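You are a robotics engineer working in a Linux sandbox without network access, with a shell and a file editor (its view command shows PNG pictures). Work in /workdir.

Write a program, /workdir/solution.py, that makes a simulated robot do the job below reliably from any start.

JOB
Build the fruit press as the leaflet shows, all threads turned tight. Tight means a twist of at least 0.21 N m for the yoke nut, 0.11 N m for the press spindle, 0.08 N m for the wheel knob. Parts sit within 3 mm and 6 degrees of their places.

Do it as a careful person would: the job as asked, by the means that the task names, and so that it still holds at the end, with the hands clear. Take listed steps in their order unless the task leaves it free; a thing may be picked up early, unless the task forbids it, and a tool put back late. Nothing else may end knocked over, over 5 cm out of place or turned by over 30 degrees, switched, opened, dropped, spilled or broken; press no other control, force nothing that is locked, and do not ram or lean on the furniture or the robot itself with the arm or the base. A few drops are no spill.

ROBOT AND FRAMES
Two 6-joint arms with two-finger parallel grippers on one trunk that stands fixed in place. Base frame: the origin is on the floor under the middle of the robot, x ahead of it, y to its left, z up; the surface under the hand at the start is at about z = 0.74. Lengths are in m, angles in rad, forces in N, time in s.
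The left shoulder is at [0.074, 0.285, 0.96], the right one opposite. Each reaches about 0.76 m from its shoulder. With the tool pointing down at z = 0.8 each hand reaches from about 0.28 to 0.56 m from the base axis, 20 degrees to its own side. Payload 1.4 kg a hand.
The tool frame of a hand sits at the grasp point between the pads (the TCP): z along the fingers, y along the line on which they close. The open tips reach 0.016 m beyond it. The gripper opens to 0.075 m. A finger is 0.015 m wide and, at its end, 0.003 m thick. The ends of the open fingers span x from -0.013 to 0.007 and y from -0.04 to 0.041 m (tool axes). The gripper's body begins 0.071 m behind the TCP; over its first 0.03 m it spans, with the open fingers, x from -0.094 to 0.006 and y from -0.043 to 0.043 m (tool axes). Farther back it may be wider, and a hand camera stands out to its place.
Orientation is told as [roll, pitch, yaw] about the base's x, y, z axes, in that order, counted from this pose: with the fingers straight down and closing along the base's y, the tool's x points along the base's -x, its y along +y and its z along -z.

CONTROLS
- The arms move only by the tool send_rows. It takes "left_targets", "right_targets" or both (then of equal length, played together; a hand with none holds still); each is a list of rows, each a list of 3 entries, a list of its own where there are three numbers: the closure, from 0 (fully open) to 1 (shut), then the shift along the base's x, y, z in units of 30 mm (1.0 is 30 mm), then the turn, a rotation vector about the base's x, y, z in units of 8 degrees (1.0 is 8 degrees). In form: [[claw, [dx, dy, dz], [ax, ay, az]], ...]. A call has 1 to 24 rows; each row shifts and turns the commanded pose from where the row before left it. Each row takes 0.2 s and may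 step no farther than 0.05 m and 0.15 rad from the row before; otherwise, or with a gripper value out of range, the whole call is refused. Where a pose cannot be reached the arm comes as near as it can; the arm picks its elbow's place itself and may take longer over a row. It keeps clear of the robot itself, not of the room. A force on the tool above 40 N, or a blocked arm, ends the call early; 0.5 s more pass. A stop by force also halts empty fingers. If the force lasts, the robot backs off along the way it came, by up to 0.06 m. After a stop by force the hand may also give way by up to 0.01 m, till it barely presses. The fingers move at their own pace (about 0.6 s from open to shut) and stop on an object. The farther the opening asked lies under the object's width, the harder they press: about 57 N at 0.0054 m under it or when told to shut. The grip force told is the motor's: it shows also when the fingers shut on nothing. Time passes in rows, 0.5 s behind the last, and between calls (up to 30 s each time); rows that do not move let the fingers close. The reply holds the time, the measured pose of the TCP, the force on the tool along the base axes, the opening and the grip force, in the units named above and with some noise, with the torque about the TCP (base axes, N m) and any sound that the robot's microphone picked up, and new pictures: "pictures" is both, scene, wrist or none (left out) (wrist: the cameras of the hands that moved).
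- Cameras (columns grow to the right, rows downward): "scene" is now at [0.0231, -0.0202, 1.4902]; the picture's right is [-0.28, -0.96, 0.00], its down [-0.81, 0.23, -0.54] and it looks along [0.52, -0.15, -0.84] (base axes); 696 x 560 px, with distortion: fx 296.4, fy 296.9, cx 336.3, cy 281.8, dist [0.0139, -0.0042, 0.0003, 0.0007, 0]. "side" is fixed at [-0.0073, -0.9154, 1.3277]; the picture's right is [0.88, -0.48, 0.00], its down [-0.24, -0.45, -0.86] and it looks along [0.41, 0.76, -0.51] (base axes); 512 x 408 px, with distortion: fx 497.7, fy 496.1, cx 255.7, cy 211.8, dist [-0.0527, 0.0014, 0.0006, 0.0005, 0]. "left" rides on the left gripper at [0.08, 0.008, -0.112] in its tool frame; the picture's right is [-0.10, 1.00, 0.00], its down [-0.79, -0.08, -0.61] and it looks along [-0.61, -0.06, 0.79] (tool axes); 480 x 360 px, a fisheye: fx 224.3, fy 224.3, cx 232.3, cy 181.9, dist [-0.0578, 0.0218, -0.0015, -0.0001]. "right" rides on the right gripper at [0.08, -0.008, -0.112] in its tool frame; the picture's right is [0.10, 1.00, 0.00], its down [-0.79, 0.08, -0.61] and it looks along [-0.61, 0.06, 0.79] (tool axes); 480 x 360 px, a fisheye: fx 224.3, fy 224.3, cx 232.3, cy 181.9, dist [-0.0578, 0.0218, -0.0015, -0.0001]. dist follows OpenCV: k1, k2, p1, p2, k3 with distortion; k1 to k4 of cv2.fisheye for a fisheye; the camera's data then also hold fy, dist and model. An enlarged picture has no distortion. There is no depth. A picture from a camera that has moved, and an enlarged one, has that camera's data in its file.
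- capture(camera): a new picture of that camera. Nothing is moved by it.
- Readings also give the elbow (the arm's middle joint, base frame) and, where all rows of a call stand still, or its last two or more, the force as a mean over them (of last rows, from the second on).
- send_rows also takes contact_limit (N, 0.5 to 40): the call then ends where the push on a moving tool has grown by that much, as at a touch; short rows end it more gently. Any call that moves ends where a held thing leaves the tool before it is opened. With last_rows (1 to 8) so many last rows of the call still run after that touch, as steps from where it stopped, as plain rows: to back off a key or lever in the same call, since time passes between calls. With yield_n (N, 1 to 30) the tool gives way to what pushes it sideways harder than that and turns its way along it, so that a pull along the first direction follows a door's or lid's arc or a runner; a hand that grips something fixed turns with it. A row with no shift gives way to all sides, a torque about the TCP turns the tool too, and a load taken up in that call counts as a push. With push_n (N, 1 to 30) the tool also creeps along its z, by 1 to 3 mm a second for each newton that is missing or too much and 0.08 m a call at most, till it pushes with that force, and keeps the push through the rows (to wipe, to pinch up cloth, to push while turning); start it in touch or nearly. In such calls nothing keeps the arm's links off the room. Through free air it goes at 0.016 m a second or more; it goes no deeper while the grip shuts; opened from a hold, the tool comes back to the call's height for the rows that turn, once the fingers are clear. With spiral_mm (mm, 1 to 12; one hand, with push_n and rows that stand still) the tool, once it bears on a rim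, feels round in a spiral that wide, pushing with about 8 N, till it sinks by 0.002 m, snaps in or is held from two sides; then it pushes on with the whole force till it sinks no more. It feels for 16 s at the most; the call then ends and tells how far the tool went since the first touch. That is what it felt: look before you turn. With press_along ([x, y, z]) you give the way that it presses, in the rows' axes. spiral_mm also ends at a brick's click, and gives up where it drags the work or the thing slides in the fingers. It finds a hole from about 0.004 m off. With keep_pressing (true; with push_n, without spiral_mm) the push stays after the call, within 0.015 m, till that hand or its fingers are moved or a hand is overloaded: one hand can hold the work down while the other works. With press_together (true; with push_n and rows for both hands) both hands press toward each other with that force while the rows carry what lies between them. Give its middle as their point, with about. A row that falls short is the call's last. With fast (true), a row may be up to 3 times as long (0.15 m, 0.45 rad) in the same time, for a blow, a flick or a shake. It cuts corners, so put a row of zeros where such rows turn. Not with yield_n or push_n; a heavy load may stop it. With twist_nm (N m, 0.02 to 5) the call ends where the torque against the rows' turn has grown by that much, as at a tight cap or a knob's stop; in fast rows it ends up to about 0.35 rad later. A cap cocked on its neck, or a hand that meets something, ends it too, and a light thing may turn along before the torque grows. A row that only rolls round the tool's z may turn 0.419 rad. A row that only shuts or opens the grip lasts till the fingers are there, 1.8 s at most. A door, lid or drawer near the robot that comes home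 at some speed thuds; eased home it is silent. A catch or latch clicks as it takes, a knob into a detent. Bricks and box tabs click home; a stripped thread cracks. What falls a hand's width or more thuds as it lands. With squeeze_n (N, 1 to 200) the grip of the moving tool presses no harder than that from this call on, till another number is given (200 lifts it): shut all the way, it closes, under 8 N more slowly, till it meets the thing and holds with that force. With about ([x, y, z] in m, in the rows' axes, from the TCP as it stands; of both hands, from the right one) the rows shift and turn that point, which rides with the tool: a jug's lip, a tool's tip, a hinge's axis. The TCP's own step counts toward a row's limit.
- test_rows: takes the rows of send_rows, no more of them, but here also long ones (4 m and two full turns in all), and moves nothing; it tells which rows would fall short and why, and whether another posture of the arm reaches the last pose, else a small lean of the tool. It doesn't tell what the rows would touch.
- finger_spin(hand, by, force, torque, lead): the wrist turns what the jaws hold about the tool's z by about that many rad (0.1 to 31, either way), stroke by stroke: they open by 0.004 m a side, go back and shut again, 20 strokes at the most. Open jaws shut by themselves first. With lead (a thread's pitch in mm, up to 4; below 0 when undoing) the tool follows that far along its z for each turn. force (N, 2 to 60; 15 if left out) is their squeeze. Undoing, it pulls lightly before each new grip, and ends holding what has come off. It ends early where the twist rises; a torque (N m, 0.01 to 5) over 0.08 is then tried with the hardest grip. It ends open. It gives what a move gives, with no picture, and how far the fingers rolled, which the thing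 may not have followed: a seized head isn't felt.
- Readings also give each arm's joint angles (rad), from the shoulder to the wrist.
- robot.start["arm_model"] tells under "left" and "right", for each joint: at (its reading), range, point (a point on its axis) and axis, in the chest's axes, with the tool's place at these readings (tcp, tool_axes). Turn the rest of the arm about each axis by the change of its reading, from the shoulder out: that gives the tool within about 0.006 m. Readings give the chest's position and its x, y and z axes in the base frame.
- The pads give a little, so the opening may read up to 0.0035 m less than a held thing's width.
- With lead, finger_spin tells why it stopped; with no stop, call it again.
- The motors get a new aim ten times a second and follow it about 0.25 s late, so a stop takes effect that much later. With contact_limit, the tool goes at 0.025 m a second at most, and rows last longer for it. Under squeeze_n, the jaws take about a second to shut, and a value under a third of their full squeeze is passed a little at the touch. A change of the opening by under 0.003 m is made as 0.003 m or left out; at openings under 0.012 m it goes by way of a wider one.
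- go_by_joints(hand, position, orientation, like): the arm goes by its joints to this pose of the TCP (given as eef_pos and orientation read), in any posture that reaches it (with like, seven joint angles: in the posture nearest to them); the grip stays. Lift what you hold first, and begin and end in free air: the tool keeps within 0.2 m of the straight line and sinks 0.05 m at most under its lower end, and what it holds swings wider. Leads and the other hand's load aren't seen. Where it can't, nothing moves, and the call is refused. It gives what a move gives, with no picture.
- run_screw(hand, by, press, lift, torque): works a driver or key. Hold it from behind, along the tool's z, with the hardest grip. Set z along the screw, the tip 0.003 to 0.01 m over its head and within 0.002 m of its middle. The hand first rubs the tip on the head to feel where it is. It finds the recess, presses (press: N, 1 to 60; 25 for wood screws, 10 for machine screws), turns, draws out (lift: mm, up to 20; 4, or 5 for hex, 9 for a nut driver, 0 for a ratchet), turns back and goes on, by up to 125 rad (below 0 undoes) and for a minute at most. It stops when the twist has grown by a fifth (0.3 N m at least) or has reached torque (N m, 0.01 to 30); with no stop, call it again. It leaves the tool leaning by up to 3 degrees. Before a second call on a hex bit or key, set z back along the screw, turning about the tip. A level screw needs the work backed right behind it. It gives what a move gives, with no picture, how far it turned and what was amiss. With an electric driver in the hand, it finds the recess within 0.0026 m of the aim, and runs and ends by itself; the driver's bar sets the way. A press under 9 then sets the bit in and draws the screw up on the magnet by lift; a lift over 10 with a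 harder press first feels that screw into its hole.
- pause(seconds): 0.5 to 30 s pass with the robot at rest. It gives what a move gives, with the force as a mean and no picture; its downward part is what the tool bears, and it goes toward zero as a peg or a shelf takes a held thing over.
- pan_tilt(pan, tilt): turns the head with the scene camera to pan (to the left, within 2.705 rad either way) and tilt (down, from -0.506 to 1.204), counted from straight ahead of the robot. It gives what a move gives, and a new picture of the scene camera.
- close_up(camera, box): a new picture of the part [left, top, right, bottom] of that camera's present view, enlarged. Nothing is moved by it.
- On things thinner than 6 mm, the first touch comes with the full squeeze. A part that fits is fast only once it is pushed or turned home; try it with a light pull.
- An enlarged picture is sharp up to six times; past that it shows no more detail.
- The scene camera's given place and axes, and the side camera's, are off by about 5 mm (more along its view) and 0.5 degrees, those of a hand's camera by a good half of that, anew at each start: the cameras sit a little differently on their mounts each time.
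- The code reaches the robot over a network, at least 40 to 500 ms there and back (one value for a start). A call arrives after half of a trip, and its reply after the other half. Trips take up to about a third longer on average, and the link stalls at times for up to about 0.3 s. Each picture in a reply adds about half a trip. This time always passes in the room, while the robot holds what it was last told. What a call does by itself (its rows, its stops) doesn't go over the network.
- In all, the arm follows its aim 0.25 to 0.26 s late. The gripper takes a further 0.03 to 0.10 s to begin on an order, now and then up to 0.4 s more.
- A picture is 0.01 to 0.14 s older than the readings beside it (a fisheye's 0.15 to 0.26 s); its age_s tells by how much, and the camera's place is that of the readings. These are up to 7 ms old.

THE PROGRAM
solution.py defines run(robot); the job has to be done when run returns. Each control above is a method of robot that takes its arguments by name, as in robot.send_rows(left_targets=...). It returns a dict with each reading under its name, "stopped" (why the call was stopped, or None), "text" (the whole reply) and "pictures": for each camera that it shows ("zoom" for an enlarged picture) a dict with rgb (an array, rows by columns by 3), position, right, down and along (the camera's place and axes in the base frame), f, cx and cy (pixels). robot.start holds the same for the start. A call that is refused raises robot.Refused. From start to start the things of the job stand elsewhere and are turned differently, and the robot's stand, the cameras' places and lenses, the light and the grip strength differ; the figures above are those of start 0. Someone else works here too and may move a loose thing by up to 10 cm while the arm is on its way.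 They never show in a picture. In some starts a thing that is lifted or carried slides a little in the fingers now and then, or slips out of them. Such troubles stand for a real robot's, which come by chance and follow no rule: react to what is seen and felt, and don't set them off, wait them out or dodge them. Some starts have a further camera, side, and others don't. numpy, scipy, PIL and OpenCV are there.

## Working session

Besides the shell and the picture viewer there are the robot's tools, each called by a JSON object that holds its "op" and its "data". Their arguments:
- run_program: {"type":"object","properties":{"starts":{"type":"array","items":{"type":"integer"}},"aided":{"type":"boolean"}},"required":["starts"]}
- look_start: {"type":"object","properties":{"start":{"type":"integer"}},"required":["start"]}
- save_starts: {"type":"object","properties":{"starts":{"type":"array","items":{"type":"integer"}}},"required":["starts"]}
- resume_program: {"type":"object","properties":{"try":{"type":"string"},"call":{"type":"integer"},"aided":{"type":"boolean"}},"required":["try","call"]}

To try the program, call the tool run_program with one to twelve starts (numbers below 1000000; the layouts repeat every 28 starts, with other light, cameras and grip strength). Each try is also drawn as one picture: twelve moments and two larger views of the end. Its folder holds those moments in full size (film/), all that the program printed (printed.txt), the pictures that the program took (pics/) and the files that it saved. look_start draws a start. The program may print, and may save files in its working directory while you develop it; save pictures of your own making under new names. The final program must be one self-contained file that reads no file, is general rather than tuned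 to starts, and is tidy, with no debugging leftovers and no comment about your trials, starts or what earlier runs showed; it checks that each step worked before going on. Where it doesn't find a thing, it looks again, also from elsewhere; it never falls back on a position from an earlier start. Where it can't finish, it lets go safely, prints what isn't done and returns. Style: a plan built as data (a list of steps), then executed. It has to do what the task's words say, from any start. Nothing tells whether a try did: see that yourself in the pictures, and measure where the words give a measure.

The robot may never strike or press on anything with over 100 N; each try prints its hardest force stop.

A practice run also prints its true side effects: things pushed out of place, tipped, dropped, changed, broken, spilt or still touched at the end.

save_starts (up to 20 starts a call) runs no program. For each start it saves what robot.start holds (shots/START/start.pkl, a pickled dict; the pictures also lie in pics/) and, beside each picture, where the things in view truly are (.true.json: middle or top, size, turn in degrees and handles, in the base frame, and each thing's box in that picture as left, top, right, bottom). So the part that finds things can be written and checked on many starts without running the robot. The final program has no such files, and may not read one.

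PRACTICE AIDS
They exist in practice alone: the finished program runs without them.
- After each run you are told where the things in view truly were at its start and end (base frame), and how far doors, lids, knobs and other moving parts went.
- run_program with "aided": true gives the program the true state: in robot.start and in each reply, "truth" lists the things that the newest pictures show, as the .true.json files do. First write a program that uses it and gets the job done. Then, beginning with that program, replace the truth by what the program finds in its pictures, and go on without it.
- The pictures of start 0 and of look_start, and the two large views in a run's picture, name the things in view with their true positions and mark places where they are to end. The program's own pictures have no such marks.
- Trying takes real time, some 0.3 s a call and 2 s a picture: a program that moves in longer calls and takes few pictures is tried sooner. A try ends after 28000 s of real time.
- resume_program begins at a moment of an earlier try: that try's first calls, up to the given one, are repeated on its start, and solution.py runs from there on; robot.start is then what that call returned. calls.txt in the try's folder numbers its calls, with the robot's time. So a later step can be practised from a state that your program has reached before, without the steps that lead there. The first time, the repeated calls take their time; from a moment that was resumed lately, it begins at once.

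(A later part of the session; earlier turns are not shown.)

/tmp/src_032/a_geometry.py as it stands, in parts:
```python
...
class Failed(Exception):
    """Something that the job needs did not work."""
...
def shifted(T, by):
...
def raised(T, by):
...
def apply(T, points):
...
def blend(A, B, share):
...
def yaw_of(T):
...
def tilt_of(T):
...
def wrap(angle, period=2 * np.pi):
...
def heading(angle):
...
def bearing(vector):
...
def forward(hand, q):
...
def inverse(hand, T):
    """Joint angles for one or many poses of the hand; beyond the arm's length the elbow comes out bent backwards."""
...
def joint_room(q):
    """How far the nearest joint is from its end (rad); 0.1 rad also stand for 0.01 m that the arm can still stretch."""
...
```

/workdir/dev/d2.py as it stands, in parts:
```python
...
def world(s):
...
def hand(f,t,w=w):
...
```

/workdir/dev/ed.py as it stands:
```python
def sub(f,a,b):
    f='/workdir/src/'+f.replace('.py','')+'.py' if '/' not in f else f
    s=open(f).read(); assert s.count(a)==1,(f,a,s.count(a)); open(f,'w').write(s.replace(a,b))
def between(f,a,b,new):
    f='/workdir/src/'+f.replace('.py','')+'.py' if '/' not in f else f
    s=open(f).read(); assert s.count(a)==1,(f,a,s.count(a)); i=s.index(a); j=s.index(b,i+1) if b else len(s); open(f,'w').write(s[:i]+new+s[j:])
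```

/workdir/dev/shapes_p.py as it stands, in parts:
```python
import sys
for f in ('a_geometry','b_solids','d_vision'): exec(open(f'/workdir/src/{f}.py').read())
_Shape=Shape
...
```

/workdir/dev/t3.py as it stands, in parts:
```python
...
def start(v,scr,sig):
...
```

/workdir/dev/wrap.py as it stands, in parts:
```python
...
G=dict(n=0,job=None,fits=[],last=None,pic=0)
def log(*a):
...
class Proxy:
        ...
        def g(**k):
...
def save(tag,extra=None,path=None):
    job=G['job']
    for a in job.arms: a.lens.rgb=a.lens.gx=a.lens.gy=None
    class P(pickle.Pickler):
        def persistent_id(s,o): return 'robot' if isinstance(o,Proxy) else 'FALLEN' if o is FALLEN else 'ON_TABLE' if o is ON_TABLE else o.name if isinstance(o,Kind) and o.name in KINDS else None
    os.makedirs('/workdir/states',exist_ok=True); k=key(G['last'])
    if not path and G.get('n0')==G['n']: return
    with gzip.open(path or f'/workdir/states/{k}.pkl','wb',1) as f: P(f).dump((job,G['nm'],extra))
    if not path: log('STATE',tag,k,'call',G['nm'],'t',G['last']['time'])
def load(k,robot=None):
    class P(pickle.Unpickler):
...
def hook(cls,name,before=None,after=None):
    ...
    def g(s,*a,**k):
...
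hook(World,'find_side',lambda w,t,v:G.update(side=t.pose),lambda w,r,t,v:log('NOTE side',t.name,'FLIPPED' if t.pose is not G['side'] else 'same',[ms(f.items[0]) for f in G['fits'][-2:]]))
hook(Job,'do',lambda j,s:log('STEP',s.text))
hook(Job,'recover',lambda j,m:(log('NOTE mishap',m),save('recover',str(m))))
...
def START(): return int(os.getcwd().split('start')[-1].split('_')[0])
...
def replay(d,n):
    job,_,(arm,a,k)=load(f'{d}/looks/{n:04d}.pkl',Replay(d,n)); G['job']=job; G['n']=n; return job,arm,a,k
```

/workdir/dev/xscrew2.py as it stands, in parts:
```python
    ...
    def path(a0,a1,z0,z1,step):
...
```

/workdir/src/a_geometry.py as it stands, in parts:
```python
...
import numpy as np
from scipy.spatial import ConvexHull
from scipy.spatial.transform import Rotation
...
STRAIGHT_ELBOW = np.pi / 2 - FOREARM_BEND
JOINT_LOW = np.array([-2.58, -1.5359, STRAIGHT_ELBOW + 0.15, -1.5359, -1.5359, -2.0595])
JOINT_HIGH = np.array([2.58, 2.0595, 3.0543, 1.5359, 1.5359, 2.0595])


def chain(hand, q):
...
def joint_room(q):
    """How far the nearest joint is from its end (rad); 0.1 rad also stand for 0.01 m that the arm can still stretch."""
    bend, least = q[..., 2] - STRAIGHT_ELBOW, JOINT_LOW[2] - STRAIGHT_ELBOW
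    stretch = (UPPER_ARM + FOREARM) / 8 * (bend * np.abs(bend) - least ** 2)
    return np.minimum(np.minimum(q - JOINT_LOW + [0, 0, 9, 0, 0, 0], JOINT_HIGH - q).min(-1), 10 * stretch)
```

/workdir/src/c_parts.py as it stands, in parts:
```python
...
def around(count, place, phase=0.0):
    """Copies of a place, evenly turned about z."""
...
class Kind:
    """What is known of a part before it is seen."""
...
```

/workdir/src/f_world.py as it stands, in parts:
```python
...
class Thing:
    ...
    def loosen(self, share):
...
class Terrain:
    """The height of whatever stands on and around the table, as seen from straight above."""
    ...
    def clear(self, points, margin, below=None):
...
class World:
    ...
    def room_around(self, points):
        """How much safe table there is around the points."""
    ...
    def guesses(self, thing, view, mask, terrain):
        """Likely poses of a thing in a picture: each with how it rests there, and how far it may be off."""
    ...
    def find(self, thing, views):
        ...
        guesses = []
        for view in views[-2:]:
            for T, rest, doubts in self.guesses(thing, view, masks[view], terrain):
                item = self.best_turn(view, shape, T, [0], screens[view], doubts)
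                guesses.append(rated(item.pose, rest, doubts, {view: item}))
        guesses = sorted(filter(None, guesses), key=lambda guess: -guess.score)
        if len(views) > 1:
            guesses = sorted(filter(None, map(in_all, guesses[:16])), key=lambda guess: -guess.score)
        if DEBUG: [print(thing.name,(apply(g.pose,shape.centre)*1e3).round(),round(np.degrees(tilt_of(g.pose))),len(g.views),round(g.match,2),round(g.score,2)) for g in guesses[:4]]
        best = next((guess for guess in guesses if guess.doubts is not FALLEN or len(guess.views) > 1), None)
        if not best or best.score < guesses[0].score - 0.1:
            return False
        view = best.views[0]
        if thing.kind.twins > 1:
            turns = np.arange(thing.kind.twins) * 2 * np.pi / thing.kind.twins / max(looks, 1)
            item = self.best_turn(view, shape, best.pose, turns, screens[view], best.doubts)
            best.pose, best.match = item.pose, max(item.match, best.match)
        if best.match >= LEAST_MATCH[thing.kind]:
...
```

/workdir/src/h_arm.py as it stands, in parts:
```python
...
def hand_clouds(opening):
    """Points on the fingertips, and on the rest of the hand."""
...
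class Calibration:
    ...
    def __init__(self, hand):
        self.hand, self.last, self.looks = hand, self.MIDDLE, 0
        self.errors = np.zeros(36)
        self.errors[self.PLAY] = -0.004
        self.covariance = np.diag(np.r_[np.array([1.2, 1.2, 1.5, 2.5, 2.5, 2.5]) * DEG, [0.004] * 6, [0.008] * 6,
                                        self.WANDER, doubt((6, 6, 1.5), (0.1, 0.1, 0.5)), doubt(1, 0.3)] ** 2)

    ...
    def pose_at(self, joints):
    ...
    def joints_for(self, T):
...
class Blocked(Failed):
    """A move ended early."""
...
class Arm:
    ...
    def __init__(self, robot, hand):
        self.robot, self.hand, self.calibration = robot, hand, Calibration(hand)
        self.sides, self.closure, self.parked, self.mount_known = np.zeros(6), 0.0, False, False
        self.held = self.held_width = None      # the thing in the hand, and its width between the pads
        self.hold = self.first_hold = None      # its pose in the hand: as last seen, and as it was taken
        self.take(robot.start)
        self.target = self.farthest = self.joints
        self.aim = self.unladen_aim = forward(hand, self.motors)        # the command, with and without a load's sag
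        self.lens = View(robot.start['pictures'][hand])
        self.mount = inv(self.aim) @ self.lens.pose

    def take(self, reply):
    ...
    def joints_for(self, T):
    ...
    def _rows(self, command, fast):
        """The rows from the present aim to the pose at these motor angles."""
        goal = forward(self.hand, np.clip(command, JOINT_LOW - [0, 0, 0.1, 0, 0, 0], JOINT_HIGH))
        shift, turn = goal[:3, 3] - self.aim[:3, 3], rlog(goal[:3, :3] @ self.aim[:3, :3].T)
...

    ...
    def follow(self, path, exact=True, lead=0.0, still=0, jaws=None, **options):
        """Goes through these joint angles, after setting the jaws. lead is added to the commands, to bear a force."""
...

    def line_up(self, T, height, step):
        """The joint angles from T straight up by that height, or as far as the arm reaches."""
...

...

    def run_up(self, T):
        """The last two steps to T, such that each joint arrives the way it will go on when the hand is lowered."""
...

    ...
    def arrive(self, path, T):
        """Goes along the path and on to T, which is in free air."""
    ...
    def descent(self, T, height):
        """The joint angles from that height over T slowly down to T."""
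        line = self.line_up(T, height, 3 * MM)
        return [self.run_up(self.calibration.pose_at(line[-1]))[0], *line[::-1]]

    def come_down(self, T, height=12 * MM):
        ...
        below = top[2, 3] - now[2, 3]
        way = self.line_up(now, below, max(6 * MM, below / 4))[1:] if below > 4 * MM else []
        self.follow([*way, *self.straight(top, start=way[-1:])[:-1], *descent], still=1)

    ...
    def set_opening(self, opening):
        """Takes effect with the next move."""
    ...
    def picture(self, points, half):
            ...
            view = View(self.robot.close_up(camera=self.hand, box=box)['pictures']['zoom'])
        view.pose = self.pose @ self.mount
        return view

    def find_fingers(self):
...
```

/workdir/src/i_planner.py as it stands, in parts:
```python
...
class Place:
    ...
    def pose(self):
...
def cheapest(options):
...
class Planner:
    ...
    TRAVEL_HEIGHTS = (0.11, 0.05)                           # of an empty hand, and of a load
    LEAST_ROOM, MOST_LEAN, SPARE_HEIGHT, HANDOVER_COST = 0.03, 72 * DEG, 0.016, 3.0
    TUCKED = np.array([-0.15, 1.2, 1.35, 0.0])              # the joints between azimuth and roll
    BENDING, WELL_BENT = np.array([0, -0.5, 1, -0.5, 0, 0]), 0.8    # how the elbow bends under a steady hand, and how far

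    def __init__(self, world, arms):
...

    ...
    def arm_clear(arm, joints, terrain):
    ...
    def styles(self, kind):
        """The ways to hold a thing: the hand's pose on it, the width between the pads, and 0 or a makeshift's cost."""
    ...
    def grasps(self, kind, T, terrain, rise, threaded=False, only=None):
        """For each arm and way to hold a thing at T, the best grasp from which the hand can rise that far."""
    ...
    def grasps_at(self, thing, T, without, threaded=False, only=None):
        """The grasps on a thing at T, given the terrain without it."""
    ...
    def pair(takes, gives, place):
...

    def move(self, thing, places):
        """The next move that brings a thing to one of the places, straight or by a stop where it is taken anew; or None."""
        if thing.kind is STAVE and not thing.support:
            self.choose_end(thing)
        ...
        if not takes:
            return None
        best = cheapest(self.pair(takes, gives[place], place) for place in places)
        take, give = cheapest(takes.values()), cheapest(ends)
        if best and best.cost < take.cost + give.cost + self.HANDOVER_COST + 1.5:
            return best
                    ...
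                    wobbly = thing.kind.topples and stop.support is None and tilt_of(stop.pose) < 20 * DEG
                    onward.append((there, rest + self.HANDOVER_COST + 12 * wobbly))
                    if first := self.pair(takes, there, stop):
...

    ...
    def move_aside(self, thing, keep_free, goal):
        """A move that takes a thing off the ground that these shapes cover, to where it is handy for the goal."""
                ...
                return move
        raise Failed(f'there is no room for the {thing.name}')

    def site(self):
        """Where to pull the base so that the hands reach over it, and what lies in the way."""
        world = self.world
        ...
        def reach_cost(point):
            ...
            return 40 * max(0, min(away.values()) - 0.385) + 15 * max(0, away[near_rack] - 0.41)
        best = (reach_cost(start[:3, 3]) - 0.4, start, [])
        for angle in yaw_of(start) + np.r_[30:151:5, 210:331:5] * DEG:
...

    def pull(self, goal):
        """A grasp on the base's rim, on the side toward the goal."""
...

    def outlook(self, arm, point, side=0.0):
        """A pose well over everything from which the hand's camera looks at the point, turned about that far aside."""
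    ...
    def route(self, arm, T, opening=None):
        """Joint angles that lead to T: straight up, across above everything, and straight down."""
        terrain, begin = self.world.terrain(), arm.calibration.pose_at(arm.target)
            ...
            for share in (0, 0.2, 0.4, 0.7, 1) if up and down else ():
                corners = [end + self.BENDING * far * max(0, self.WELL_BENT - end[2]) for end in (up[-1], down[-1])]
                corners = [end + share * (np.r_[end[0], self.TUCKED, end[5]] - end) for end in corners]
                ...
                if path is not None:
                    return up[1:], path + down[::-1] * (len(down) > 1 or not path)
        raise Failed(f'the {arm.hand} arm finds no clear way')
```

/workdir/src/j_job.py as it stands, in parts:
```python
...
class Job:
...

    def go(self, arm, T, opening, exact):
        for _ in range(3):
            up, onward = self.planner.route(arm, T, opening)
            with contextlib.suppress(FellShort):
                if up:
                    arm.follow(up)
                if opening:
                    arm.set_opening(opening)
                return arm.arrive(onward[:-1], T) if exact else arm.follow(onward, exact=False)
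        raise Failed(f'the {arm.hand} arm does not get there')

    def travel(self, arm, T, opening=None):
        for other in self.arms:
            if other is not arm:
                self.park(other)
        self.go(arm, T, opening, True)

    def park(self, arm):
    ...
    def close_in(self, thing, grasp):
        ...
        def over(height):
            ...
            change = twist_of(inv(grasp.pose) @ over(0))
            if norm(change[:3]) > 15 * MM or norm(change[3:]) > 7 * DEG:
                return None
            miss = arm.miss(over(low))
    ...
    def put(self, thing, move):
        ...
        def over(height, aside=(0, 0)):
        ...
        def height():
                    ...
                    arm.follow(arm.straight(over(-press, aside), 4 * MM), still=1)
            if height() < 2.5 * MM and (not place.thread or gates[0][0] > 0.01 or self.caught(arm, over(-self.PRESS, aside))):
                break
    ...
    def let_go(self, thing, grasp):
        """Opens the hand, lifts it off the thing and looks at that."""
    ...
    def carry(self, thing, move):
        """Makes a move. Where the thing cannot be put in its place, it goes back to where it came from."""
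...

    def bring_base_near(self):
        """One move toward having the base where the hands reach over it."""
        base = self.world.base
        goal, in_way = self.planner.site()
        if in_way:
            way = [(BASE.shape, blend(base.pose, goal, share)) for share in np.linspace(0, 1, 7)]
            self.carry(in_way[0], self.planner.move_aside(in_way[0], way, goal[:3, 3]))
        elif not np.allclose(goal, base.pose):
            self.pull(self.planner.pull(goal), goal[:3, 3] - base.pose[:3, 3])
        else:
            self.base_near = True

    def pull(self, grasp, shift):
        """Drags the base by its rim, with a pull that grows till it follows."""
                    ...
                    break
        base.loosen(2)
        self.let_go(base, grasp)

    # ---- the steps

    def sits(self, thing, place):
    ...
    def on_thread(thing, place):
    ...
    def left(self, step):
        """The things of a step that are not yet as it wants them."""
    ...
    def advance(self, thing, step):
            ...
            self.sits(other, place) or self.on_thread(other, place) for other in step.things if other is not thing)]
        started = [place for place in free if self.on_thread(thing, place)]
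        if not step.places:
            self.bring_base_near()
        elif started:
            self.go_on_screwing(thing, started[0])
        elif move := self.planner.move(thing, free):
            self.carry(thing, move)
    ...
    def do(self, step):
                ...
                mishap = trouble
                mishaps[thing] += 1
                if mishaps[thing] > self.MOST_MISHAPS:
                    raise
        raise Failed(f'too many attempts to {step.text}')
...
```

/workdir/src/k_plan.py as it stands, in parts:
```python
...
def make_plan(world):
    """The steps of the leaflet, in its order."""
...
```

```bash
cd /workdir; cp -r src /tmp/src_033; cat > dev/e_.py <<'E'
from ed import *
# geometry
sub('a_geometry','STRAIGHT_ELBOW + 0.15,','STRAIGHT_ELBOW + 0.3,')
sub('a_geometry','''JOINT_HIGH = np.array([2.58, 2.0595, 3.0543, 1.5359, 1.5359, 2.0595])
''','''JOINT_HIGH = np.array([2.58, 2.0595, 3.0543, 1.5359, 1.5359, 2.0595])
BENDING = np.array([0, -0.5, 1, -0.5, 0, 0])        # how the elbow bends under a steady hand
''')
sub('a_geometry','''JOINT_HIGH - q).min(-1), 10 * stretch)
''','''JOINT_HIGH - q).min(-1), 10 * stretch)


def within_reach(q, straighter=0.0):
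    """The nearest joint angles that the arm can take, if the elbow may be that much straighter than otherwise."""
    low = JOINT_LOW - [0, 0, straighter, 0, 0, 0]
    return np.clip(q + BENDING * np.maximum(0, low[2] - q[..., 2:3]), low, JOINT_HIGH)
''')
sub('a_geometry','from scipy.spatial import ConvexHull','from scipy.optimize import linear_sum_assignment\nfrom scipy.spatial import ConvexHull')
# arm
sub('h_arm','self.errors[self.PLAY] = -0.004','self.errors[self.PLAY] = np.array([-2, -0.5, -2, -2, -2, -2]) * 1e-3')
sub('h_arm','* DEG, [0.004] * 6, [0.008] * 6,','* DEG, [0.003] * 6, [0.008] * 6,')
sub('h_arm','goal = forward(self.hand, np.clip(command, JOINT_LOW - [0, 0, 0.1, 0, 0, 0], JOINT_HIGH))','goal = forward(self.hand, within_reach(command, 0.08))')
sub('h_arm','''        self.mount = inv(self.aim) @ self.lens.pose
''','''        self.mount = self.told_mount = inv(self.aim) @ self.lens.pose
        self.way_out = None                     # the joint angles from which it last came down
''')
between('h_arm','    def line_up(self, T, height, step):','    def run_up(','''    def line_up(self, T, height, step, beyond=0.0):
        """The joint angles from T straight up by that height, or till the arm is that far beyond its reach."""
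        heights = np.linspace(0, height, int(np.ceil(height / step - 1e-6)) + 1)
        line = self.joints_for(np.array([raised(T, z) for z in heights]))
        return [line[0], *within_reach(line[1:1 + np.argmax(np.r_[joint_room(line[1:]), -9] < -beyond)])]

    def lift(self, height, step=8 * MM):
        self.follow(self.line_up(self.calibration.pose_at(self.target), max(height, 0), step, 0.2)[1:], still=1)

    def back_out(self):
        """Goes back up to where it came down from."""
        top, self.way_out = self.way_out, None
        self.lift(self.calibration.pose_at(top)[2, 3] - self.pose[2, 3])
        self.follow(np.linspace(self.target, top, 8)[1:], exact=False)

''')
sub('h_arm','''        view.pose = self.pose @ self.mount
        return view
''','''        self.motors = inverse(self.hand, view.pose @ inv(self.told_mount))
        view.pose = self.pose @ self.mount
        return view
''')
sub('h_arm','''        line = self.line_up(T, height, 3 * MM)
''','''        line = self.line_up(T, height, 3 * MM, 0.03)
''')
sub('h_arm','max(6 * MM, below / 4))[1:]','max(6 * MM, below / 4), 0.03)[1:]')
# planner
sub('i_planner','''    LEAST_ROOM, MOST_LEAN, SPARE_HEIGHT, HANDOVER_COST = 0.03, 72 * DEG, 0.016, 3.0
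    TUCKED = np.array([-0.15, 1.2, 1.35, 0.0])              # the joints between azimuth and roll
    BENDING, WELL_BENT = np.array([0, -0.5, 1, -0.5, 0, 0]), 0.8    # how the elbow bends under a steady hand, and how far
''','''    LEAST_ROOM, MOST_LEAN, SPARE_HEIGHT = 0.03, 72 * DEG, 0.016
    HANDOVER_COST, WOBBLE_COST = 3.0, 12.0
    TUCKED, WELL_BENT = np.array([-0.15, 1.2, 1.35, 0.0]), 0.8      # the joints between azimuth and roll; the elbow
''')
sub('i_planner','self.BENDING * far','BENDING * far')
sub('i_planner','self.HANDOVER_COST + 12 * wobbly','self.HANDOVER_COST + self.WOBBLE_COST * wobbly')
sub('i_planner','''    def move(self, thing, places):
        """The next move that brings a thing to one of the places, straight or by a stop where it is taken anew; or None."""
''','''    def fairest(self, takes, gives, rivals):
        """The straight move to one of the places that is best, counting how hard it makes it for the rivals."""
        def moves(takes):
            return [self.pair(takes, gives[place], place) for place in gives]

        def in_all(column):
            rest = np.delete(costs, column, 1)
            return mine[column].cost + rest[linear_sum_assignment(rest)].sum()
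        mine, terrain = moves(takes), self.world.terrain()
        costs = np.reshape([min(move.cost if move else np.inf, self.WOBBLE_COST) for rival in rivals
                            for move in moves(self.grasps(rival.kind, rival.pose, terrain, 0.025))], (-1, len(mine)))
        return mine[min(np.flatnonzero(mine), key=in_all, default=0)]

    def move(self, thing, places, rivals=()):
        """The next move that brings a thing to one of the places, straight or by a stop where it is taken anew; or None."""
''')
sub('i_planner','        best = cheapest(self.pair(takes, gives[place], place) for place in places)\n','        best = self.fairest(takes, gives, rivals)\n')
sub('i_planner','''        raise Failed(f'there is no room for the {thing.name}')

    def site(self):
        """Where to pull the base so that the hands reach over it, and what lies in the way."""''','''        return None

    def sites(self):
        """Where to pull the base so that the hands reach over it better, and what lies in the way; the best first."""''')
between('i_planner','        best = (reach_cost(start[:3, 3]) - 0.4, start, [])','    def outlook(','''        found = []
        for angle in yaw_of(start) + np.r_[30:151:5, 210:331:5] * DEG:
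            in_way, best = set(), (reach_cost(start[:3, 3]) - 0.4, None, [])
            for shift in np.outer(np.arange(0.01, 0.3, 0.01), heading(angle)):
                if world.room_around(start[:3, 3] + shift) < 0.07 or not fixed.clear(outline + shift, 15, -1):
                    break
                in_way |= {thing for thing in loose if not footprint.clear(skins[thing] - shift, 15, -1)}
                cost = reach_cost(start[:3, 3] + shift) + 2 * norm(shift) + sum(
                    0.1 + 10 * thing.kind.shape.radius for thing in in_way)
                if cost < best[0]:
                    best = (cost, shifted(start, shift), [thing for thing in loose if thing in in_way])
            found.append(best)
        return [(goal, in_way) for _, goal, in_way in sorted(found, key=lambda site: site[0]) if goal is not None]

    def pull(self, goal, in_way):
        """A grasp on the base's rim, on the side toward the goal, for when nothing is in the way any longer; or None."""
        base, options = self.world.base, []
        before, after = self.world.terrain(in_way), self.world.terrain([base, *in_way], [(BASE.shape, goal)])
        shift = goal[:3, 3] - base.pose[:3, 3]
        for (frame, width), side in itertools.product(BASE.pinches, around(2, at())):
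            askew = abs(wrap(bearing(apply(base.pose @ side, frame[:3, 3]) - base.pose[:3, 3]) - bearing(shift)))
            if askew < 16 * DEG:
                rim = Kind('rim', BASE.shape, (), 1, 1, ((side @ frame, width),))
                move = self.pair(self.grasps(rim, base.pose, before, 0.03), self.grasps(rim, goal, after, 0.03), None)
                options += [(move.cost + 10 * askew, move.take)] if move else []
        return min(options, key=lambda option: option[0], default=(0, None))[1]

''')
sub('i_planner','''        """Joint angles that lead to T: straight up, across above everything, and straight down."""''','''        """Three runs of joint angles that lead to T: straight up, across above everything, straight down; or None."""''')
sub('i_planner','''                    return up[1:], path + down[::-1] * (len(down) > 1 or not path)
        raise Failed(f'the {arm.hand} arm finds no clear way')''','''                    return up[1:], path[:-1], down[::-1]
        return None''')
# job
between('j_job','    def go(self, arm, T, opening, exact):','    def travel(','''    def go(self, arm, T, opening, exact):
        for _ in range(4):
            with contextlib.suppress(FellShort):
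                if route := self.planner.route(arm, T, opening):
                    up, across, down = route
                    if up:
                        arm.follow(up)
                    if opening:
                        arm.set_opening(opening)
                    arm.way_out = down[0]
                    return arm.arrive(across + down[:-1], T) if exact else arm.follow(across + down, exact=False)
                if arm.way_out is None:
                    break
                arm.back_out()
        raise Failed(f'the {arm.hand} arm finds no clear way')

''')
sub('j_job','''            if norm(change[:3]) > 15 * MM or norm(change[3:]) > 7 * DEG:
''','''            if norm(change[:3]) > 15 * MM or norm(change[3:]) > 7 * DEG or joint_room(arm.joints_for(over(0))) < -0.01:
''')
sub('j_job','''            if height() < 2.5 * MM and (not place.thread''','''            is_down = height() < (2.5 * MM if place.support else 9 * MM)
            if is_down and (not place.thread''')
between('j_job','    def bring_base_near(self):','    def pull(self','''    def bring_base_near(self):
        """One move toward having the base where the hands reach over it."""
        base = self.world.base
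        for goal, in_way in self.planner.sites():
            grasp = self.planner.pull(goal, in_way)
            if grasp and not in_way:
                return self.pull(grasp, goal[:3, 3] - base.pose[:3, 3])
            way = [(BASE.shape, blend(base.pose, goal, share)) for share in np.linspace(0, 1, 7)]
            if move := grasp and self.planner.move_aside(in_way[0], way, goal[:3, 3]):
                return self.carry(in_way[0], move)
        self.base_near = True

''')
sub('j_job','''        base.loosen(2)
        self.let_go(base, grasp)
''','''        base.loosen(2)
        self.let_go(base, grasp)
        if (base.pose - before)[:3, 3] @ way < 0.3 * norm(shift):
            raise Blocked('the press base does not follow')
''')
sub('j_job','''        elif move := self.planner.move(thing, free):''','''        elif move := self.planner.move(thing, free, rivals):''')
sub('j_job','''        started = [place for place in free if self.on_thread(thing, place)]
''','''        started = [place for place in free if self.on_thread(thing, place)]
        rivals = [other for other in self.left(step) if other.located and other is not thing and not other.astray
                  and not any(self.on_thread(other, place) for place in step.places)]
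''')
sub('j_job','''                mishaps[thing] += 1
''','''                mishaps[thing] += 1
                self.base_near |= mishaps[thing] > 3        # it will have to do where it stands
''')
sub('f_world','''        if DEBUG: [print(thing.name,(apply(g.pose,shape.centre)*1e3).round(),round(np.degrees(tilt_of(g.pose))),len(g.views),round(g.match,2),round(g.score,2)) for g in guesses[:4]]
''','')
E
cd dev; python3 e_.py; cat allplan.sh; sed -n 1,94p ../src/d_vision.py; cat ../src/e_survey.py
```

```text
export OMP_NUM_THREADS=1 OPENBLAS_NUM_THREADS=1; cd /workdir/dev
python3 p2.py {0..9} > /tmp/pa.txt 2>&1 & python3 p2.py {10..19} > /tmp/pb.txt 2>&1; wait; cat /tmp/pa.txt /tmp/pb.txt

# ---------------------------------------------------------------- pictures

class View:
    """A picture with its camera."""

    def __init__(self, picture):
        self.rgb = picture['rgb']
        self.size = np.array(self.rgb.shape[1::-1])
        self.focal = np.array([picture['f'], picture.get('fy', picture['f'])])
        self.centre = np.array([picture['cx'], picture['cy']])
        self.model, self.dist = picture.get('model'), picture.get('dist')
        u, _, v = np.linalg.svd(np.c_[picture['right'], picture['down'], picture['along']])
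        self.pose = pose(picture['position'], u @ v)
        smooth = cv2.GaussianBlur(self.rgb.astype(np.float32), (0, 0), 0.7)
        self.gx = cv2.Sobel(smooth, cv2.CV_32F, 1, 0, scale=1 / 8)
        self.gy = cv2.Sobel(smooth, cv2.CV_32F, 0, 1, scale=1 / 8)
        self.faint = max(1.5, 1.7 * np.median(np.sqrt((self.gx ** 2 + self.gy ** 2).sum(2))[::3, ::3]))
        self.screens, self._edge_maps = [], {}      # screens: the parts of the hand in it

    def palette(self):
        return Palette(self)

    def _pixels(self, local):
        k = self.dist
        if self.model == 'fisheye':
            r = norm(local[..., :2], axis=-1, keepdims=True) + 1e-12
            angle = np.arctan2(r, local[..., 2:])
            plane = local[..., :2] / r * angle * np.polyval([*k[::-1], 1], angle ** 2)
        else:
            plane = local[..., :2] / np.maximum(local[..., 2:], 1e-3)
            if self.model == 'radial':
                a, b = plane[..., :1], plane[..., 1:]
                r2 = np.minimum(a * a + b * b, 3)
                plane = plane * (1 + k[0] * r2 + k[1] * r2 * r2) + np.concatenate(
                    [2 * k[2] * a * b + k[3] * (r2 + 2 * a * a), k[2] * (r2 + 2 * b * b) + 2 * k[3] * a * b], -1)
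        return plane * self.focal + self.centre

    def project(self, points):
        return self._pixels((np.asarray(points, float) - self.pose[:3, 3]) @ self.pose[:3, :3])

    def slopes(self, points):
        """The points' pixels, and how these move with the points (n by 2 by 3)."""
        pixels = self.project(points)
        return pixels, np.stack([(self.project(points + step) - pixels) / 1e-5 for step in np.eye(3) * 1e-5], -1)

    def inside(self, pixels, border=3):
        within = ((pixels >= border) & (pixels <= self.size - 1 - border)).all(-1)
        if self.model == 'fisheye':
            within &= norm((pixels - self.centre) / self.focal, axis=-1) < 1.02
        return within

    def colours(self, pixels):
        where = np.clip(np.round(pixels).astype(int), 0, self.size - 1)
        return self.rgb[where[..., 1], where[..., 0]].astype(float)

    def _strength(self, across2, along2):
        power = np.maximum(across2 - 2 * along2, 0)
        return power / (power + 4 * self.faint ** 2) * (power > self.faint ** 2)

    def edges_across(self, pixels, normals, reach, keep=4):
        """The strongest edges on a line through each pixel: their offsets along the normal, and strengths."""
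        steps = np.arange(-reach - 1, reach + 1.01, 0.5, dtype=np.float32)
        grid = (pixels[:, None] + steps[:, None] * normals[:, None]).astype(np.float32)
        gx, gy = (cv2.remap(g, grid, None, cv2.INTER_CUBIC) for g in (self.gx, self.gy))
        nx, ny = normals[:, :1, None].astype(np.float32), normals[:, 1:, None].astype(np.float32)
        across, along = ((gx * nx + gy * ny) ** 2).sum(2), ((gy * nx - gx * ny) ** 2).sum(2)
        before, here, after = across[:, :-2], across[:, 1:-1], across[:, 2:]
        strength = self._strength(here, along[:, 1:-1]) * ((here >= before) & (here > after))
        where = steps[1:-1] + 0.25 * (after - before) / np.maximum(2 * here - before - after, 1e-6)
        best = np.argsort(-strength * (1 - 0.3 * (steps[1:-1] / reach) ** 2), 1)[:, :keep]
        return np.take_along_axis(where, best, 1).clip(-99, 99), np.take_along_axis(strength, best, 1)

    def edge_maps(self, width=3):
        """For eight directions, how much each pixel's neighbourhood stands out by an edge across that direction."""
        if width not in self._edge_maps:
            xx, xy, yy = (self.gx ** 2).sum(2), (self.gx * self.gy).sum(2), (self.gy ** 2).sum(2)
            maps = []
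            for angle in np.arange(8) * np.pi / 8:
                c, s = np.float32(np.cos(angle)), np.float32(np.sin(angle))
                across = c * c * xx + 2 * c * s * xy + s * s * yy
                edges = self._strength(across, 1.5 * (xx + yy - across)).astype(np.float32)
                near = cv2.GaussianBlur(cv2.dilate(edges, np.ones((width, width))), (0, 0), width / 3)
                maps.append(near - 0.5 * cv2.blur(near, (7 * width, 7 * width)))
            self._edge_maps[width] = np.pad(np.array(maps), ((0, 0), (1, 1), (1, 1)))
        return self._edge_maps[width]


# ---------------------------------------------------------------- fitting models to a picture

@dataclass(eq=False)
class Freedom:
    """How far something may lie from where it is thought to be: columns of spread are twists in the pivot frame."""


# ---------------------------------------------------------------- finding things in a wide picture

def ground_grid(step, z=TABLE_Z):
    """Points on the table's plane, as far as any arm reaches."""
    x, y = np.meshgrid(np.arange(0.08, 0.9, step), np.arange(-0.8, 0.8, step), indexing='ij')
    points = np.c_[x.ravel(), y.ravel(), np.full(x.size, z)]
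    return points[np.min([norm(points[:, :2] - SHOULDER[hand][:2], axis=1) for hand in HANDS], 0) < 0.8]


def stitched(tiles):
    """One picture out of enlarged pictures from one place."""
    f = np.mean([tile['f'] for tile in tiles])
    boxes = np.array([(np.array([[0, 0], tile['rgb'].shape[1::-1]]) - [tile['cx'], tile['cy']]) * f / tile['f']
                      for tile in tiles])
    low = boxes[:, 0].min(0)
    size = tuple((boxes[:, 1].max(0) - low).astype(int).tolist())
    rgb = np.zeros((size[1], size[0], 3), np.uint8)
    for tile, box in zip(tiles, boxes):
        warp = np.c_[np.eye(2) * f / tile['f'], box[0] - low]
        cv2.warpAffine(tile['rgb'], warp, size, rgb, cv2.INTER_CUBIC, cv2.BORDER_TRANSPARENT)
    return {**tiles[0], 'rgb': rgb, 'f': f, 'cx': -low[0], 'cy': -low[1]}


class Palette:
    """The colours of a picture, counted from that of the table, which is what most of the work area shows."""

    def __init__(self, view):
        self.masks = {}
        logs = np.log(cv2.GaussianBlur(view.rgb.astype(np.float32), (0, 0), 1.0) + 3)
        self.chroma, self.light = logs[..., [0, 2]] - logs[..., 1:2], logs[..., 1]
        pixels = view.project(ground_grid(0.008))
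        columns, rows = pixels[view.inside(pixels)].round().astype(int).T
        lit = self.light[rows, columns] > np.percentile(self.light[rows, columns], 80) - 0.6
        chroma, light = self.chroma[rows, columns][lit], self.light[rows, columns][lit]
        blueness = chroma[:, 1] - chroma[:, 0]
        table = np.abs(blueness - np.percentile(blueness, 80)) < 0.07
        self.chroma -= np.median(chroma[table], 0)
        self.light -= np.median(light[table])

    def mask(self, names):
        """How much each pixel is like one of these colours, which bright light may bleach."""
        if not self.masks.keys() >= set(names):
            for name in set(names) - self.masks.keys():
                colour, spread = np.float32(COLOURS[name][:2]), COLOURS[name][2]
                strength = np.clip(self.chroma @ colour / max(colour @ colour, 1e-6), COLOURS[name][3], 1.3)
                stray = ((self.chroma - strength[..., None] * colour) ** 2).sum(2)
                self.masks[name] = np.exp(-0.5 * stray / (spread * (0.5 + 0.5 * strength)) ** 2)
                if name == 'black':
                    self.masks[name] *= self.light < cv2.blur(self.light, (61, 61)) - 0.3
        return np.max([self.masks[name] for name in names], 0)


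def outline_from_above(shape, rest):
    """Edge points, points on the top, and points on the table around it, for a shape that lies in the pose rest."""
    edges = np.c_[apply(rest, shape.edges[:, :3]), shape.edges[:, 3:] @ rest[:3, :3].T]
    eye = apply(inv(rest), UP * 5)
    edges = edges[~shape.hides(shape.edges[:, :3], eye) & (np.abs(edges[:, 5]) < 0.7)]
    skin = apply(rest, shape.skin)
    low, high = skin.min(0)[:2] - 0.012, skin.max(0)[:2] + 0.012
    x, y = np.random.default_rng(0).uniform(low, high, (1500, 2)).T
    z = np.max([solid.heights(rest, x, y) for solid in shape.solids], 0)
    tops, beside = np.c_[x, y, z][z > 0], np.c_[x, y, 0 * x][z <= 0]
    return edges[np.linspace(0, len(edges) - 1, 70).astype(int)], tops[:40], beside[:25]


def candidates(view, mask, shape, rest, looks, places, count=4):
    """The likeliest poses of a shape on the table, by its colour's mask and by the picture's edges."""
    edges, tops, beside = outline_from_above(shape, rest)
    reach = norm(tops[:, :2], axis=1).max()
    turns = [rz(yaw) for yaw in (np.arange(0, 2 * np.pi / looks, min(0.25, 0.005 / reach)) if looks else [0])]
    places = places[view.inside(view.project(places))]
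    if not len(places):
        return []
    maps, mask = view.edge_maps(), np.pad(mask, 1)

    def scores(places, turns, by_edges):
        pixels, slopes = (a.astype(np.float32) for a in view.slopes(places))

        def cells(points):
            where = (slopes.reshape(-1, 3) @ points.T.astype(np.float32)).reshape(len(places), 2, -1) + pixels[..., None]
            return tuple(np.clip(where[:, k] + 1.5, 0, view.size[k] + 1).astype(np.int32) for k in (1, 0))
        rows = []
        for turn in turns:
            rows.append(0.4 * mask[cells(tops @ turn.T)].mean(1) - 0.4 * mask[cells(beside @ turn.T)].mean(1))
            if by_edges:
                along = slopes @ turn @ edges[:, 3:].T
                direction = np.round(np.arctan2(along[:, 0], -along[:, 1]) / (np.pi / 8)).astype(int) % 8
                rows[-1] += maps[(direction, *cells(edges[:, :3] @ turn.T))].mean(1)
        return np.array(rows)
    places = places[np.argsort(-scores(places, turns[::4], False).max(0))[:500]]
    places = (places[:, None] + np.array(list(itertools.product((-2, 2), (-2, 2), (0,)))) * MM).reshape(-1, 3)
    table, found = scores(places, turns, True), []
    for _ in range(count):
        turn, place = np.unravel_index(table.argmax(), table.shape)
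        found.append(pose(places[place], turns[turn]) @ rest)
        table[:, norm(places - places[place], axis=1) < min(0.5 * reach, 0.012)] = -9
    return found


def colour_share(view, mask, shape, T, rest, screens):
    """How much of the visible top of a shape at T has its colour."""
    points = apply(T @ inv(rest), outline_from_above(shape, rest)[1])
    pixels = view.project(points[~hidden(points, view.pose[:3, 3], screens)])
    return mask[tuple(pixels[view.inside(pixels)].round().astype(int).T[::-1])].sum() / max(len(pixels), 10)
```

```bash
cd /workdir; export OMP_NUM_THREADS=1 OPENBLAS_NUM_THREADS=1; cat > dev/e_.py <<'E'
from ed import *
sub('i_planner','return up[1:], path[:-1], down[::-1]','return up[1:], path, down[::-1]')
sub('/workdir/dev/wrap.py',"""    for a in job.arms:
        m=a.motors;""","""    old(job,START())
    for a in job.arms:
        m=a.motors;""")
sub('/workdir/dev/wrap.py',"""G['job']=job; G['n']=n; return job,arm,a,k""","""G['job']=job; G['n']=n; old(job,int(d.split('start')[-1].split('_')[0])); return job,arm,a,k
def old(job,n):
    for a in job.arms:
        if not hasattr(a,'told_mount'):
            class R: start=pickle.load(open(f'/workdir/shots/{n}/start.pkl','rb'))
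            a.told_mount=Arm(R,a.hand).told_mount; a.way_out=None""")
sub('/workdir/dev/wrap.py',"hook(Job,'do',","hook(Arm,'back_out',lambda a:log('NOTE back out',a.hand))\nhook(Job,'do',")
E
cd dev; python3 e_.py; time bash allplan.sh | cut -c1-330
```

```text
0 cap:r0> knob:r0> pull120r sieve:r0 r10 r20 r0 r0 r0 r10 r10 r10 r10 r10G6 hoop:l50 block:r10 cap:r0 yoke:r0 nut:r0s3.2 nut:l0> nut:r20s2.7 spind:r20s2.2 wheel:l40 knob:r10s2.8 [1274s 36cpu]
1 pull20r sieve:r0 r0G6 r10 r0 r10 r10 r10 r10 r10 r20 r20 hoop:l50 block:r10 cap:r10g6 yoke:r0 nut:r10s3.0 nut:r0s3.2 spind:r10s2.6 wheel:l10> wheel:r10 knob:r10s2.9 [1199s 30cpu]
2 pull30r sieve:r0 r0G6 r0 r10 r20 r10 r0m> r20 r10 r10 r20 r0 hoop:l40 block:r0 cap:r0 yoke:r0 nut:r0s3.2 nut:l0> nut:r0s3.2 spind:r10s2.7 wheel:l10> wheel:r10 knob:r0s3.2 [1249s 36cpu]
3 cap:r0> nut:r0> nut:r20g6> pull160r sieve:l10 r20 r10 r10 r10 r0 r10G6 r0 r0 r10 r10 SLIDE hoop l40 (-99 14 0) hoop:l30 block:r20 cap:r0 yoke:r0g4 nut:r10s2.7 nut:r0s3.2 spind:r10s2.1 wheel:l30 knob:r10s2.7 [1307s 40cpu]
4 nut:r0> nut:r0> knob:r0> pull170r sieve:l10 r20 r20 r10 r10 r0 r10 r10 r0 r0 r10 hoop:l50 block:r20 cap:r20 yoke:r0 nut:r0s3.2 nut:r10s2.8 spind:r10s2.4 wheel:l20 knob:r10s2.9 [1300s 35cpu]
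5 sieve:r0 r0G6 r10 r0 r0 r0 r10 r10 r10 r10 r20 hoop:r0 block:r10 cap:r0 yoke:r0 nut:r10s3.1 nut:r0s3.2 spind:r10s2.5 wheel:l20> wheel:r10 knob:r30s2.5 [1180s 29cpu]
6 knob:r0> pull70r sieve:r0 r0 r0G6 r0 r0 r10 r10 r10 r10 r20 r20 hoop:l40 block:r10 cap:r20 yoke:r0m> yoke:r0 nut:r0s3.2 nut:l30s1.4 spind:r10s2.6 wheel:l0> wheel:r10 knob:r0s1.5 [1340s 35cpu]
7 knob:r0> pull110r sieve:l0 r20 r20 r20 r10 r10 r0 r0 r10 r10 r10 hoop:l50 block:r20 cap:r20 yoke:r10 nut:r10g4> nut:r0s3.2 nut:l20s1.9 spind:r20s2.0 wheel:l40 knob:r20s2.1 [1313s 32cpu]
8 sieve:r0 r0 r0 r10 r0G6 r0 r10 r10 r10 r10 r20 hoop:l40 block:r10 cap:r0 yoke:r0g6 nut:r0s3.2 nut:l0> nut:r10s2.8 spind:r10s2.4 wheel:l20> wheel:r10 knob:r10s2.5 [1244s 29cpu]
9 sieve:r0 r0 r10 r0 r0 r10G6 r10g6 r10 r10 r10 r20 hoop:r30 block:r10 cap:r0 yoke:r0 nut:r0s3.2 nut:l0> nut:r10s2.8 spind:r10s2.4 wheel:l0> wheel:r10 knob:r10s2.9 [1203s 30cpu]
10 knob:r0> pull90r sieve:l20 r20g6 r10 r10 r10 r0 r0 r10G6 r0 r10 r10 hoop:l30 block:r10 cap:r0 yoke:r0 nut:r0s3.2 nut:r10s2.8 spind:r10s2.2 wheel:l30 knob:r10s2.9 [1212s 33cpu]
11 cap:r0> nut:l20> knob:r0> pull210r sieve:l30 r0 r0G6 r0 r0 r10 r10 r10 r10 r20 r20 SLIDE hoop l40 (-94 33 0) hoop:l30 block:r40 cap:r10 yoke:r0 nut:r0s3.2 nut:r20s3.2 spind:r20s2.6 wheel:l40 knob:r10s2.7 [1306s 36cpu]
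12 cap:l0> nut:l0> pull170l sieve:l0 r10 r10 r10G6 r10 r10 r20 r20 r10 r20 r40 hoop:l0 block:l50 cap:l0 yoke:r30m> yoke:l20 nut:r20s2.8 nut:l0s3.2 spind:r60s2.2 wheel:l20 knob:r20> knob:l10s2.8 [1368s 40cpu]
13 cap:r0> nut:l0> knob:r0> pull170r sieve:l20 r20 r10 r10 r10 r0 r0 r0 r10 r10G6 r10 hoop:l50 block:r40 cap:r0 yoke:r10 nut:r20s3.1 SLIDE second nut l64 (-99 11 0) nut:l40s2.2 spind:r20s2.0 wheel:l40 knob:r10s2.4 [1334s 39cpu]
14 pull50r sieve:r20 r0 r10 r0 r0 r0 r10G6 r10 r10 r10 r20 hoop:r30 block:r10 cap:r0 yoke:r0m> yoke:r0 nut:r0s3.2 nut:r10s3.0 spind:r10s2.4 wheel:l0> wheel:r10 knob:r10s2.9 [1216s 29cpu]
15 cap:r0> nut:r0> pull90r sieve:l20 r10 r20 r10G6 r10 r0 r0 r0 r0 r10 r10 hoop:l20 block:r0 cap:r0 yoke:r0g6 nut:r0s3.2 nut:l20s1.7 spind:r10s2.2 wheel:l30 knob:r10s2.9 [1284s 34cpu]
16 cap:r0> nut:r0> pull180r sieve:l20 r20 r10 r10 r10 r0 r10 r0 r10G6 r10 r10 SLIDE hoop l40 (-98 18 0) hoop:l30 block:r40 cap:r0 yoke:r0 nut:r10s3.0 nut:r0s3.2 spind:r10s2.4 wheel:l40 knob:r20s2.5 [1257s 37cpu]
17 knob:r0> pull80r sieve:l0 r0 r0 r0 r10 r10 r0 r10G6 r10 r10 r20 hoop:l30 block:r20 cap:r0 yoke:r0 nut:r0s3.2 nut:r10s2.7 spind:r10s2.3 wheel:l0> wheel:r10 knob:r10s2.9 [1248s 31cpu]
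18 nut:r0> pull70r sieve:r0 r0 r0 r0 r0 r10 r0G6 r10 r10 r10 r20 hoop:l30 block:r20 cap:r0 yoke:r0 nut:r10s2.8 nut:r0s3.2 spind:r10s2.4 wheel:l0> wheel:r10 knob:r20s2.6 [1237s 32cpu]
19 pull70r sieve:r0 r0 r0G6 r0 r10 r10 r0 r10 r10 r10 r20 hoop:l50 block:r10 cap:r0 yoke:r0 nut:r0s3.2 nut:r0s3.2 spind:r20s2.4 wheel:l0> wheel:r10 knob:r0s3.2 [1189s 28cpu]
real	5m39.578s
user	10m33.946s
sys	0m30.995s
```

```bash
cd /workdir/dev; export OMP_NUM_THREADS=1 OPENBLAS_NUM_THREADS=1; cat > tmpq.py <<'E'
from wrap import *
job,_,_=load('724a2dd4ecd8'); w=job.world; P=job.planner
print({t.name:(t.middle*1e3).round().tolist() for t in w.things if t.located and t.support in(None,w.rack)}, np.degrees(yaw_of(w.rack.pose)))
plan=make_plan(w); st=plan[2]
for th in job.left(st):
    wo=w.terrain([th]); takes=P.grasps_at(th,th.pose,wo)
    print(th.name,[(a.hand[0],int(s),round(g.cost,1),round(np.degrees(tilt_of(g.pose))),g.gap,joint_room(a.joints_for(g.pose)).round(2)) for (a,s),g in takes.items() if g.firm][:9])
th=w.staves[2]; wo=w.terrain([th]); a=job.arms[1]
holds,widths,pen=P.styles(STAVE)
for s in range(72):
  for f in around(2,at()):
    T=th.pose@f@holds[s]
    if T[2,2]>.6:
        q=a.joints_for(T); ter=Terrain(wo.heights,[(STAVE.shape,th.pose)]); tips,rest=hand_clouds(.028)
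        print(s,round(np.degrees(tilt_of(T))),q.round(2),joint_room(q).round(2),ter.clear(apply(T,tips),2,.5),ter.clear(apply(T,rest),4,2),P.arm_clear(a,q,ter))
E
python3 tmpq.py | cut -c1-400 | head -60
```

```text
{'press base': [434.0, -197.0, 826.0], 'rack': [207.0, -432.0, 752.0], 'hoop': [592.0, 60.0, 747.0], 'press block': [481.0, -433.0, 782.0], 'yoke': [312.0, -462.0, 752.0], 'holder': [374.0, -473.0, 757.0], 'hand wheel': [566.0, 210.0, 746.0], 'thrust cap': [247.0, -249.0, 748.0], 'first nut': [387.0, 179.0, 748.0], 'second nut': [303.0, -93.0, 748.0], 'knob': [258.0, -194.0, 747.0], 'stave 1': [14
stave 1 [('r', 18, np.float64(0.6), 0, 0.01, np.float64(0.85)), ('r', 54, np.float64(0.6), 0, 0.01, np.float64(0.85)), ('r', 17, np.float64(0.7), 10, 0.01, np.float64(0.72)), ('r', 53, np.float64(0.7), 10, 0.01, np.float64(0.72)), ('r', 52, np.float64(1.3), 20, 0.01, np.float64(0.56)), ('r', 16, np.float64(1.3), 20, 0.01, np.float64(0.56)), ('r', 21, np.float64(2.1), 30, 0.01, np.float64(0.45)), (
stave 2 [('r', 18, np.float64(0.6), 0, 0.01, np.float64(0.67)), ('r', 54, np.float64(0.6), 0, 0.01, np.float64(0.67)), ('r', 17, np.float64(0.8), 10, 0.01, np.float64(0.78)), ('r', 53, np.float64(0.8), 10, 0.01, np.float64(0.78)), ('r', 19, np.float64(0.8), 10, 0.01, np.float64(0.55)), ('r', 55, np.float64(0.8), 10, 0.01, np.float64(0.55)), ('r', 16, np.float64(1.2), 20, 0.01, np.float64(0.66)), (
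stave 3 []
stave 6 [('r', 18, np.float64(0.6), 0, 0.01, np.float64(0.83)), ('r', 54, np.float64(0.6), 0, 0.01, np.float64(0.83)), ('r', 17, np.float64(0.8), 10, 0.01, np.float64(0.68)), ('r', 53, np.float64(0.8), 10, 0.01, np.float64(0.68)), ('r', 19, np.float64(0.8), 10, 0.01, np.float64(0.86)), ('r', 55, np.float64(0.8), 10, 0.01, np.float64(0.86)), ('r', 20, np.float64(1.3), 20, 0.01, np.float64(0.74)), (
stave 7 [('r', 18, np.float64(0.6), 0, 0.01, np.float64(0.83)), ('r', 54, np.float64(0.6), 0, 0.01, np.float64(0.83)), ('r', 17, np.float64(0.8), 10, 0.01, np.float64(0.76)), ('r', 53, np.float64(0.8), 10, 0.01, np.float64(0.76)), ('r', 19, np.float64(0.8), 10, 0.01, np.float64(0.72)), ('r', 55, np.float64(0.8), 10, 0.01, np.float64(0.72)), ('r', 16, np.float64(1.2), 20, 0.01, np.float64(0.64)), (
13 50 [-1.35  0.73  2.02  1.13  0.41 -0.43] 0.4 False False True
13 50 [ 0.14  0.42  2.62  0.56 -0.76  0.85] 0.43 True False True
14 40 [-1.32  0.56  2.13  1.01  0.36 -0.52] 0.53 True False True
14 40 [ 0.05  0.2   2.69  0.52 -0.65  1.03] 0.37 True False True
15 30 [-1.27  0.39  2.24  0.89  0.29 -0.62] 0.64 True False True
15 30 [-0.07 -0.    2.73  0.52 -0.52  1.22] 0.33 True False True
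16 20 [-1.21  0.23  2.35  0.79  0.21 -0.71] 0.71 True False True
16 20 [-0.22 -0.15  2.74  0.55 -0.36  1.4 ] 0.32 True False True
17 10 [-1.13  0.07  2.45  0.7   0.11 -0.82] 0.61 True False True
17 10 [-0.4  -0.24  2.72  0.61 -0.19  1.59] 0.34 True False True
18 0 [-1.02 -0.07  2.54  0.63 -0.01 -0.93] 0.52 True False True
18 0 [-0.59 -0.25  2.68  0.67 -0.01  1.78] 0.28 True False True
19 10 [-0.89 -0.19  2.61  0.59 -0.16 -1.06] 0.44 True False True
19 10 [-0.77 -0.19  2.61  0.75  0.15  1.97] 0.09 True False True
20 20 [-0.73 -0.27  2.67  0.56 -0.33 -1.21] 0.38 True False True
20 20 [-0.93 -0.08  2.53  0.85  0.28  2.14] -0.09 True False True
21 30 [-0.54 -0.29  2.71  0.55 -0.52 -1.38] 0.34 True False True
21 30 [-1.05  0.06  2.43  0.96  0.38  2.31] -0.25 True False True
22 40 [-0.36 -0.23  2.73  0.58 -0.71 -1.59] 0.33 True False True
22 40 [-1.15  0.22  2.33  1.08  0.45  2.47] -0.41 True False True
23 50 [-0.18 -0.08  2.71  0.65 -0.87 -1.86] 0.2 False False True
23 50 [-1.23  0.4   2.22  1.22  0.49  2.62] -0.56 True False True
49 50 [ 0.14  0.42  2.62  0.56 -0.76  0.85] 0.43 True False True
49 50 [-1.35  0.73  2.02  1.13  0.41 -0.43] 0.4 False False True
50 40 [ 0.05  0.2   2.69  0.52 -0.65  1.03] 0.37 True False True
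50 40 [-1.32  0.56  2.13  1.01  0.36 -0.52] 0.53 True False True
51 30 [-0.07 -0.    2.73  0.52 -0.52  1.22] 0.33 True False True
51 30 [-1.27  0.39  2.24  0.89  0.29 -0.62] 0.64 True False True
52 20 [-0.22 -0.15  2.74  0.55 -0.36  1.4 ] 0.32 True False True
52 20 [-1.21  0.23  2.35  0.79  0.21 -0.71] 0.71 True False True
53 10 [-0.4  -0.24  2.72  0.61 -0.19  1.59] 0.34 True False True
53 10 [-1.13  0.07  2.45  0.7   0.11 -0.82] 0.61 True False True
54 0 [-0.59 -0.25  2.68  0.67 -0.01  1.78] 0.28 True False True
54 0 [-1.02 -0.07  2.54  0.63 -0.01 -0.93] 0.52 True False True
55 10 [-0.77 -0.19  2.61  0.75  0.15  1.97] 0.09 True False True
55 10 [-0.89 -0.19  2.61  0.59 -0.16 -1.06] 0.44 True False True
56 20 [-0.93 -0.08  2.53  0.85  0.28  2.14] -0.09 True False True
56 20 [-0.73 -0.27  2.67  0.56 -0.33 -1.21] 0.38 True False True
57 30 [-1.05  0.06  2.43  0.96  0.38  2.31] -0.25 True False True
57 30 [-0.54 -0.29  2.71  0.55 -0.52 -1.38] 0.34 True False True
58 40 [-1.15  0.22  2.33  1.08  0.45  2.47] -0.41 True False True
58 40 [-0.36 -0.23  2.73  0.58 -0.71 -1.59] 0.33 True False True
59 50 [-1.23  0.4   2.22  1.22  0.49  2.62] -0.56 True False True
59 50 [-0.18 -0.08  2.71  0.65 -0.87 -1.86] 0.2 False False True
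```

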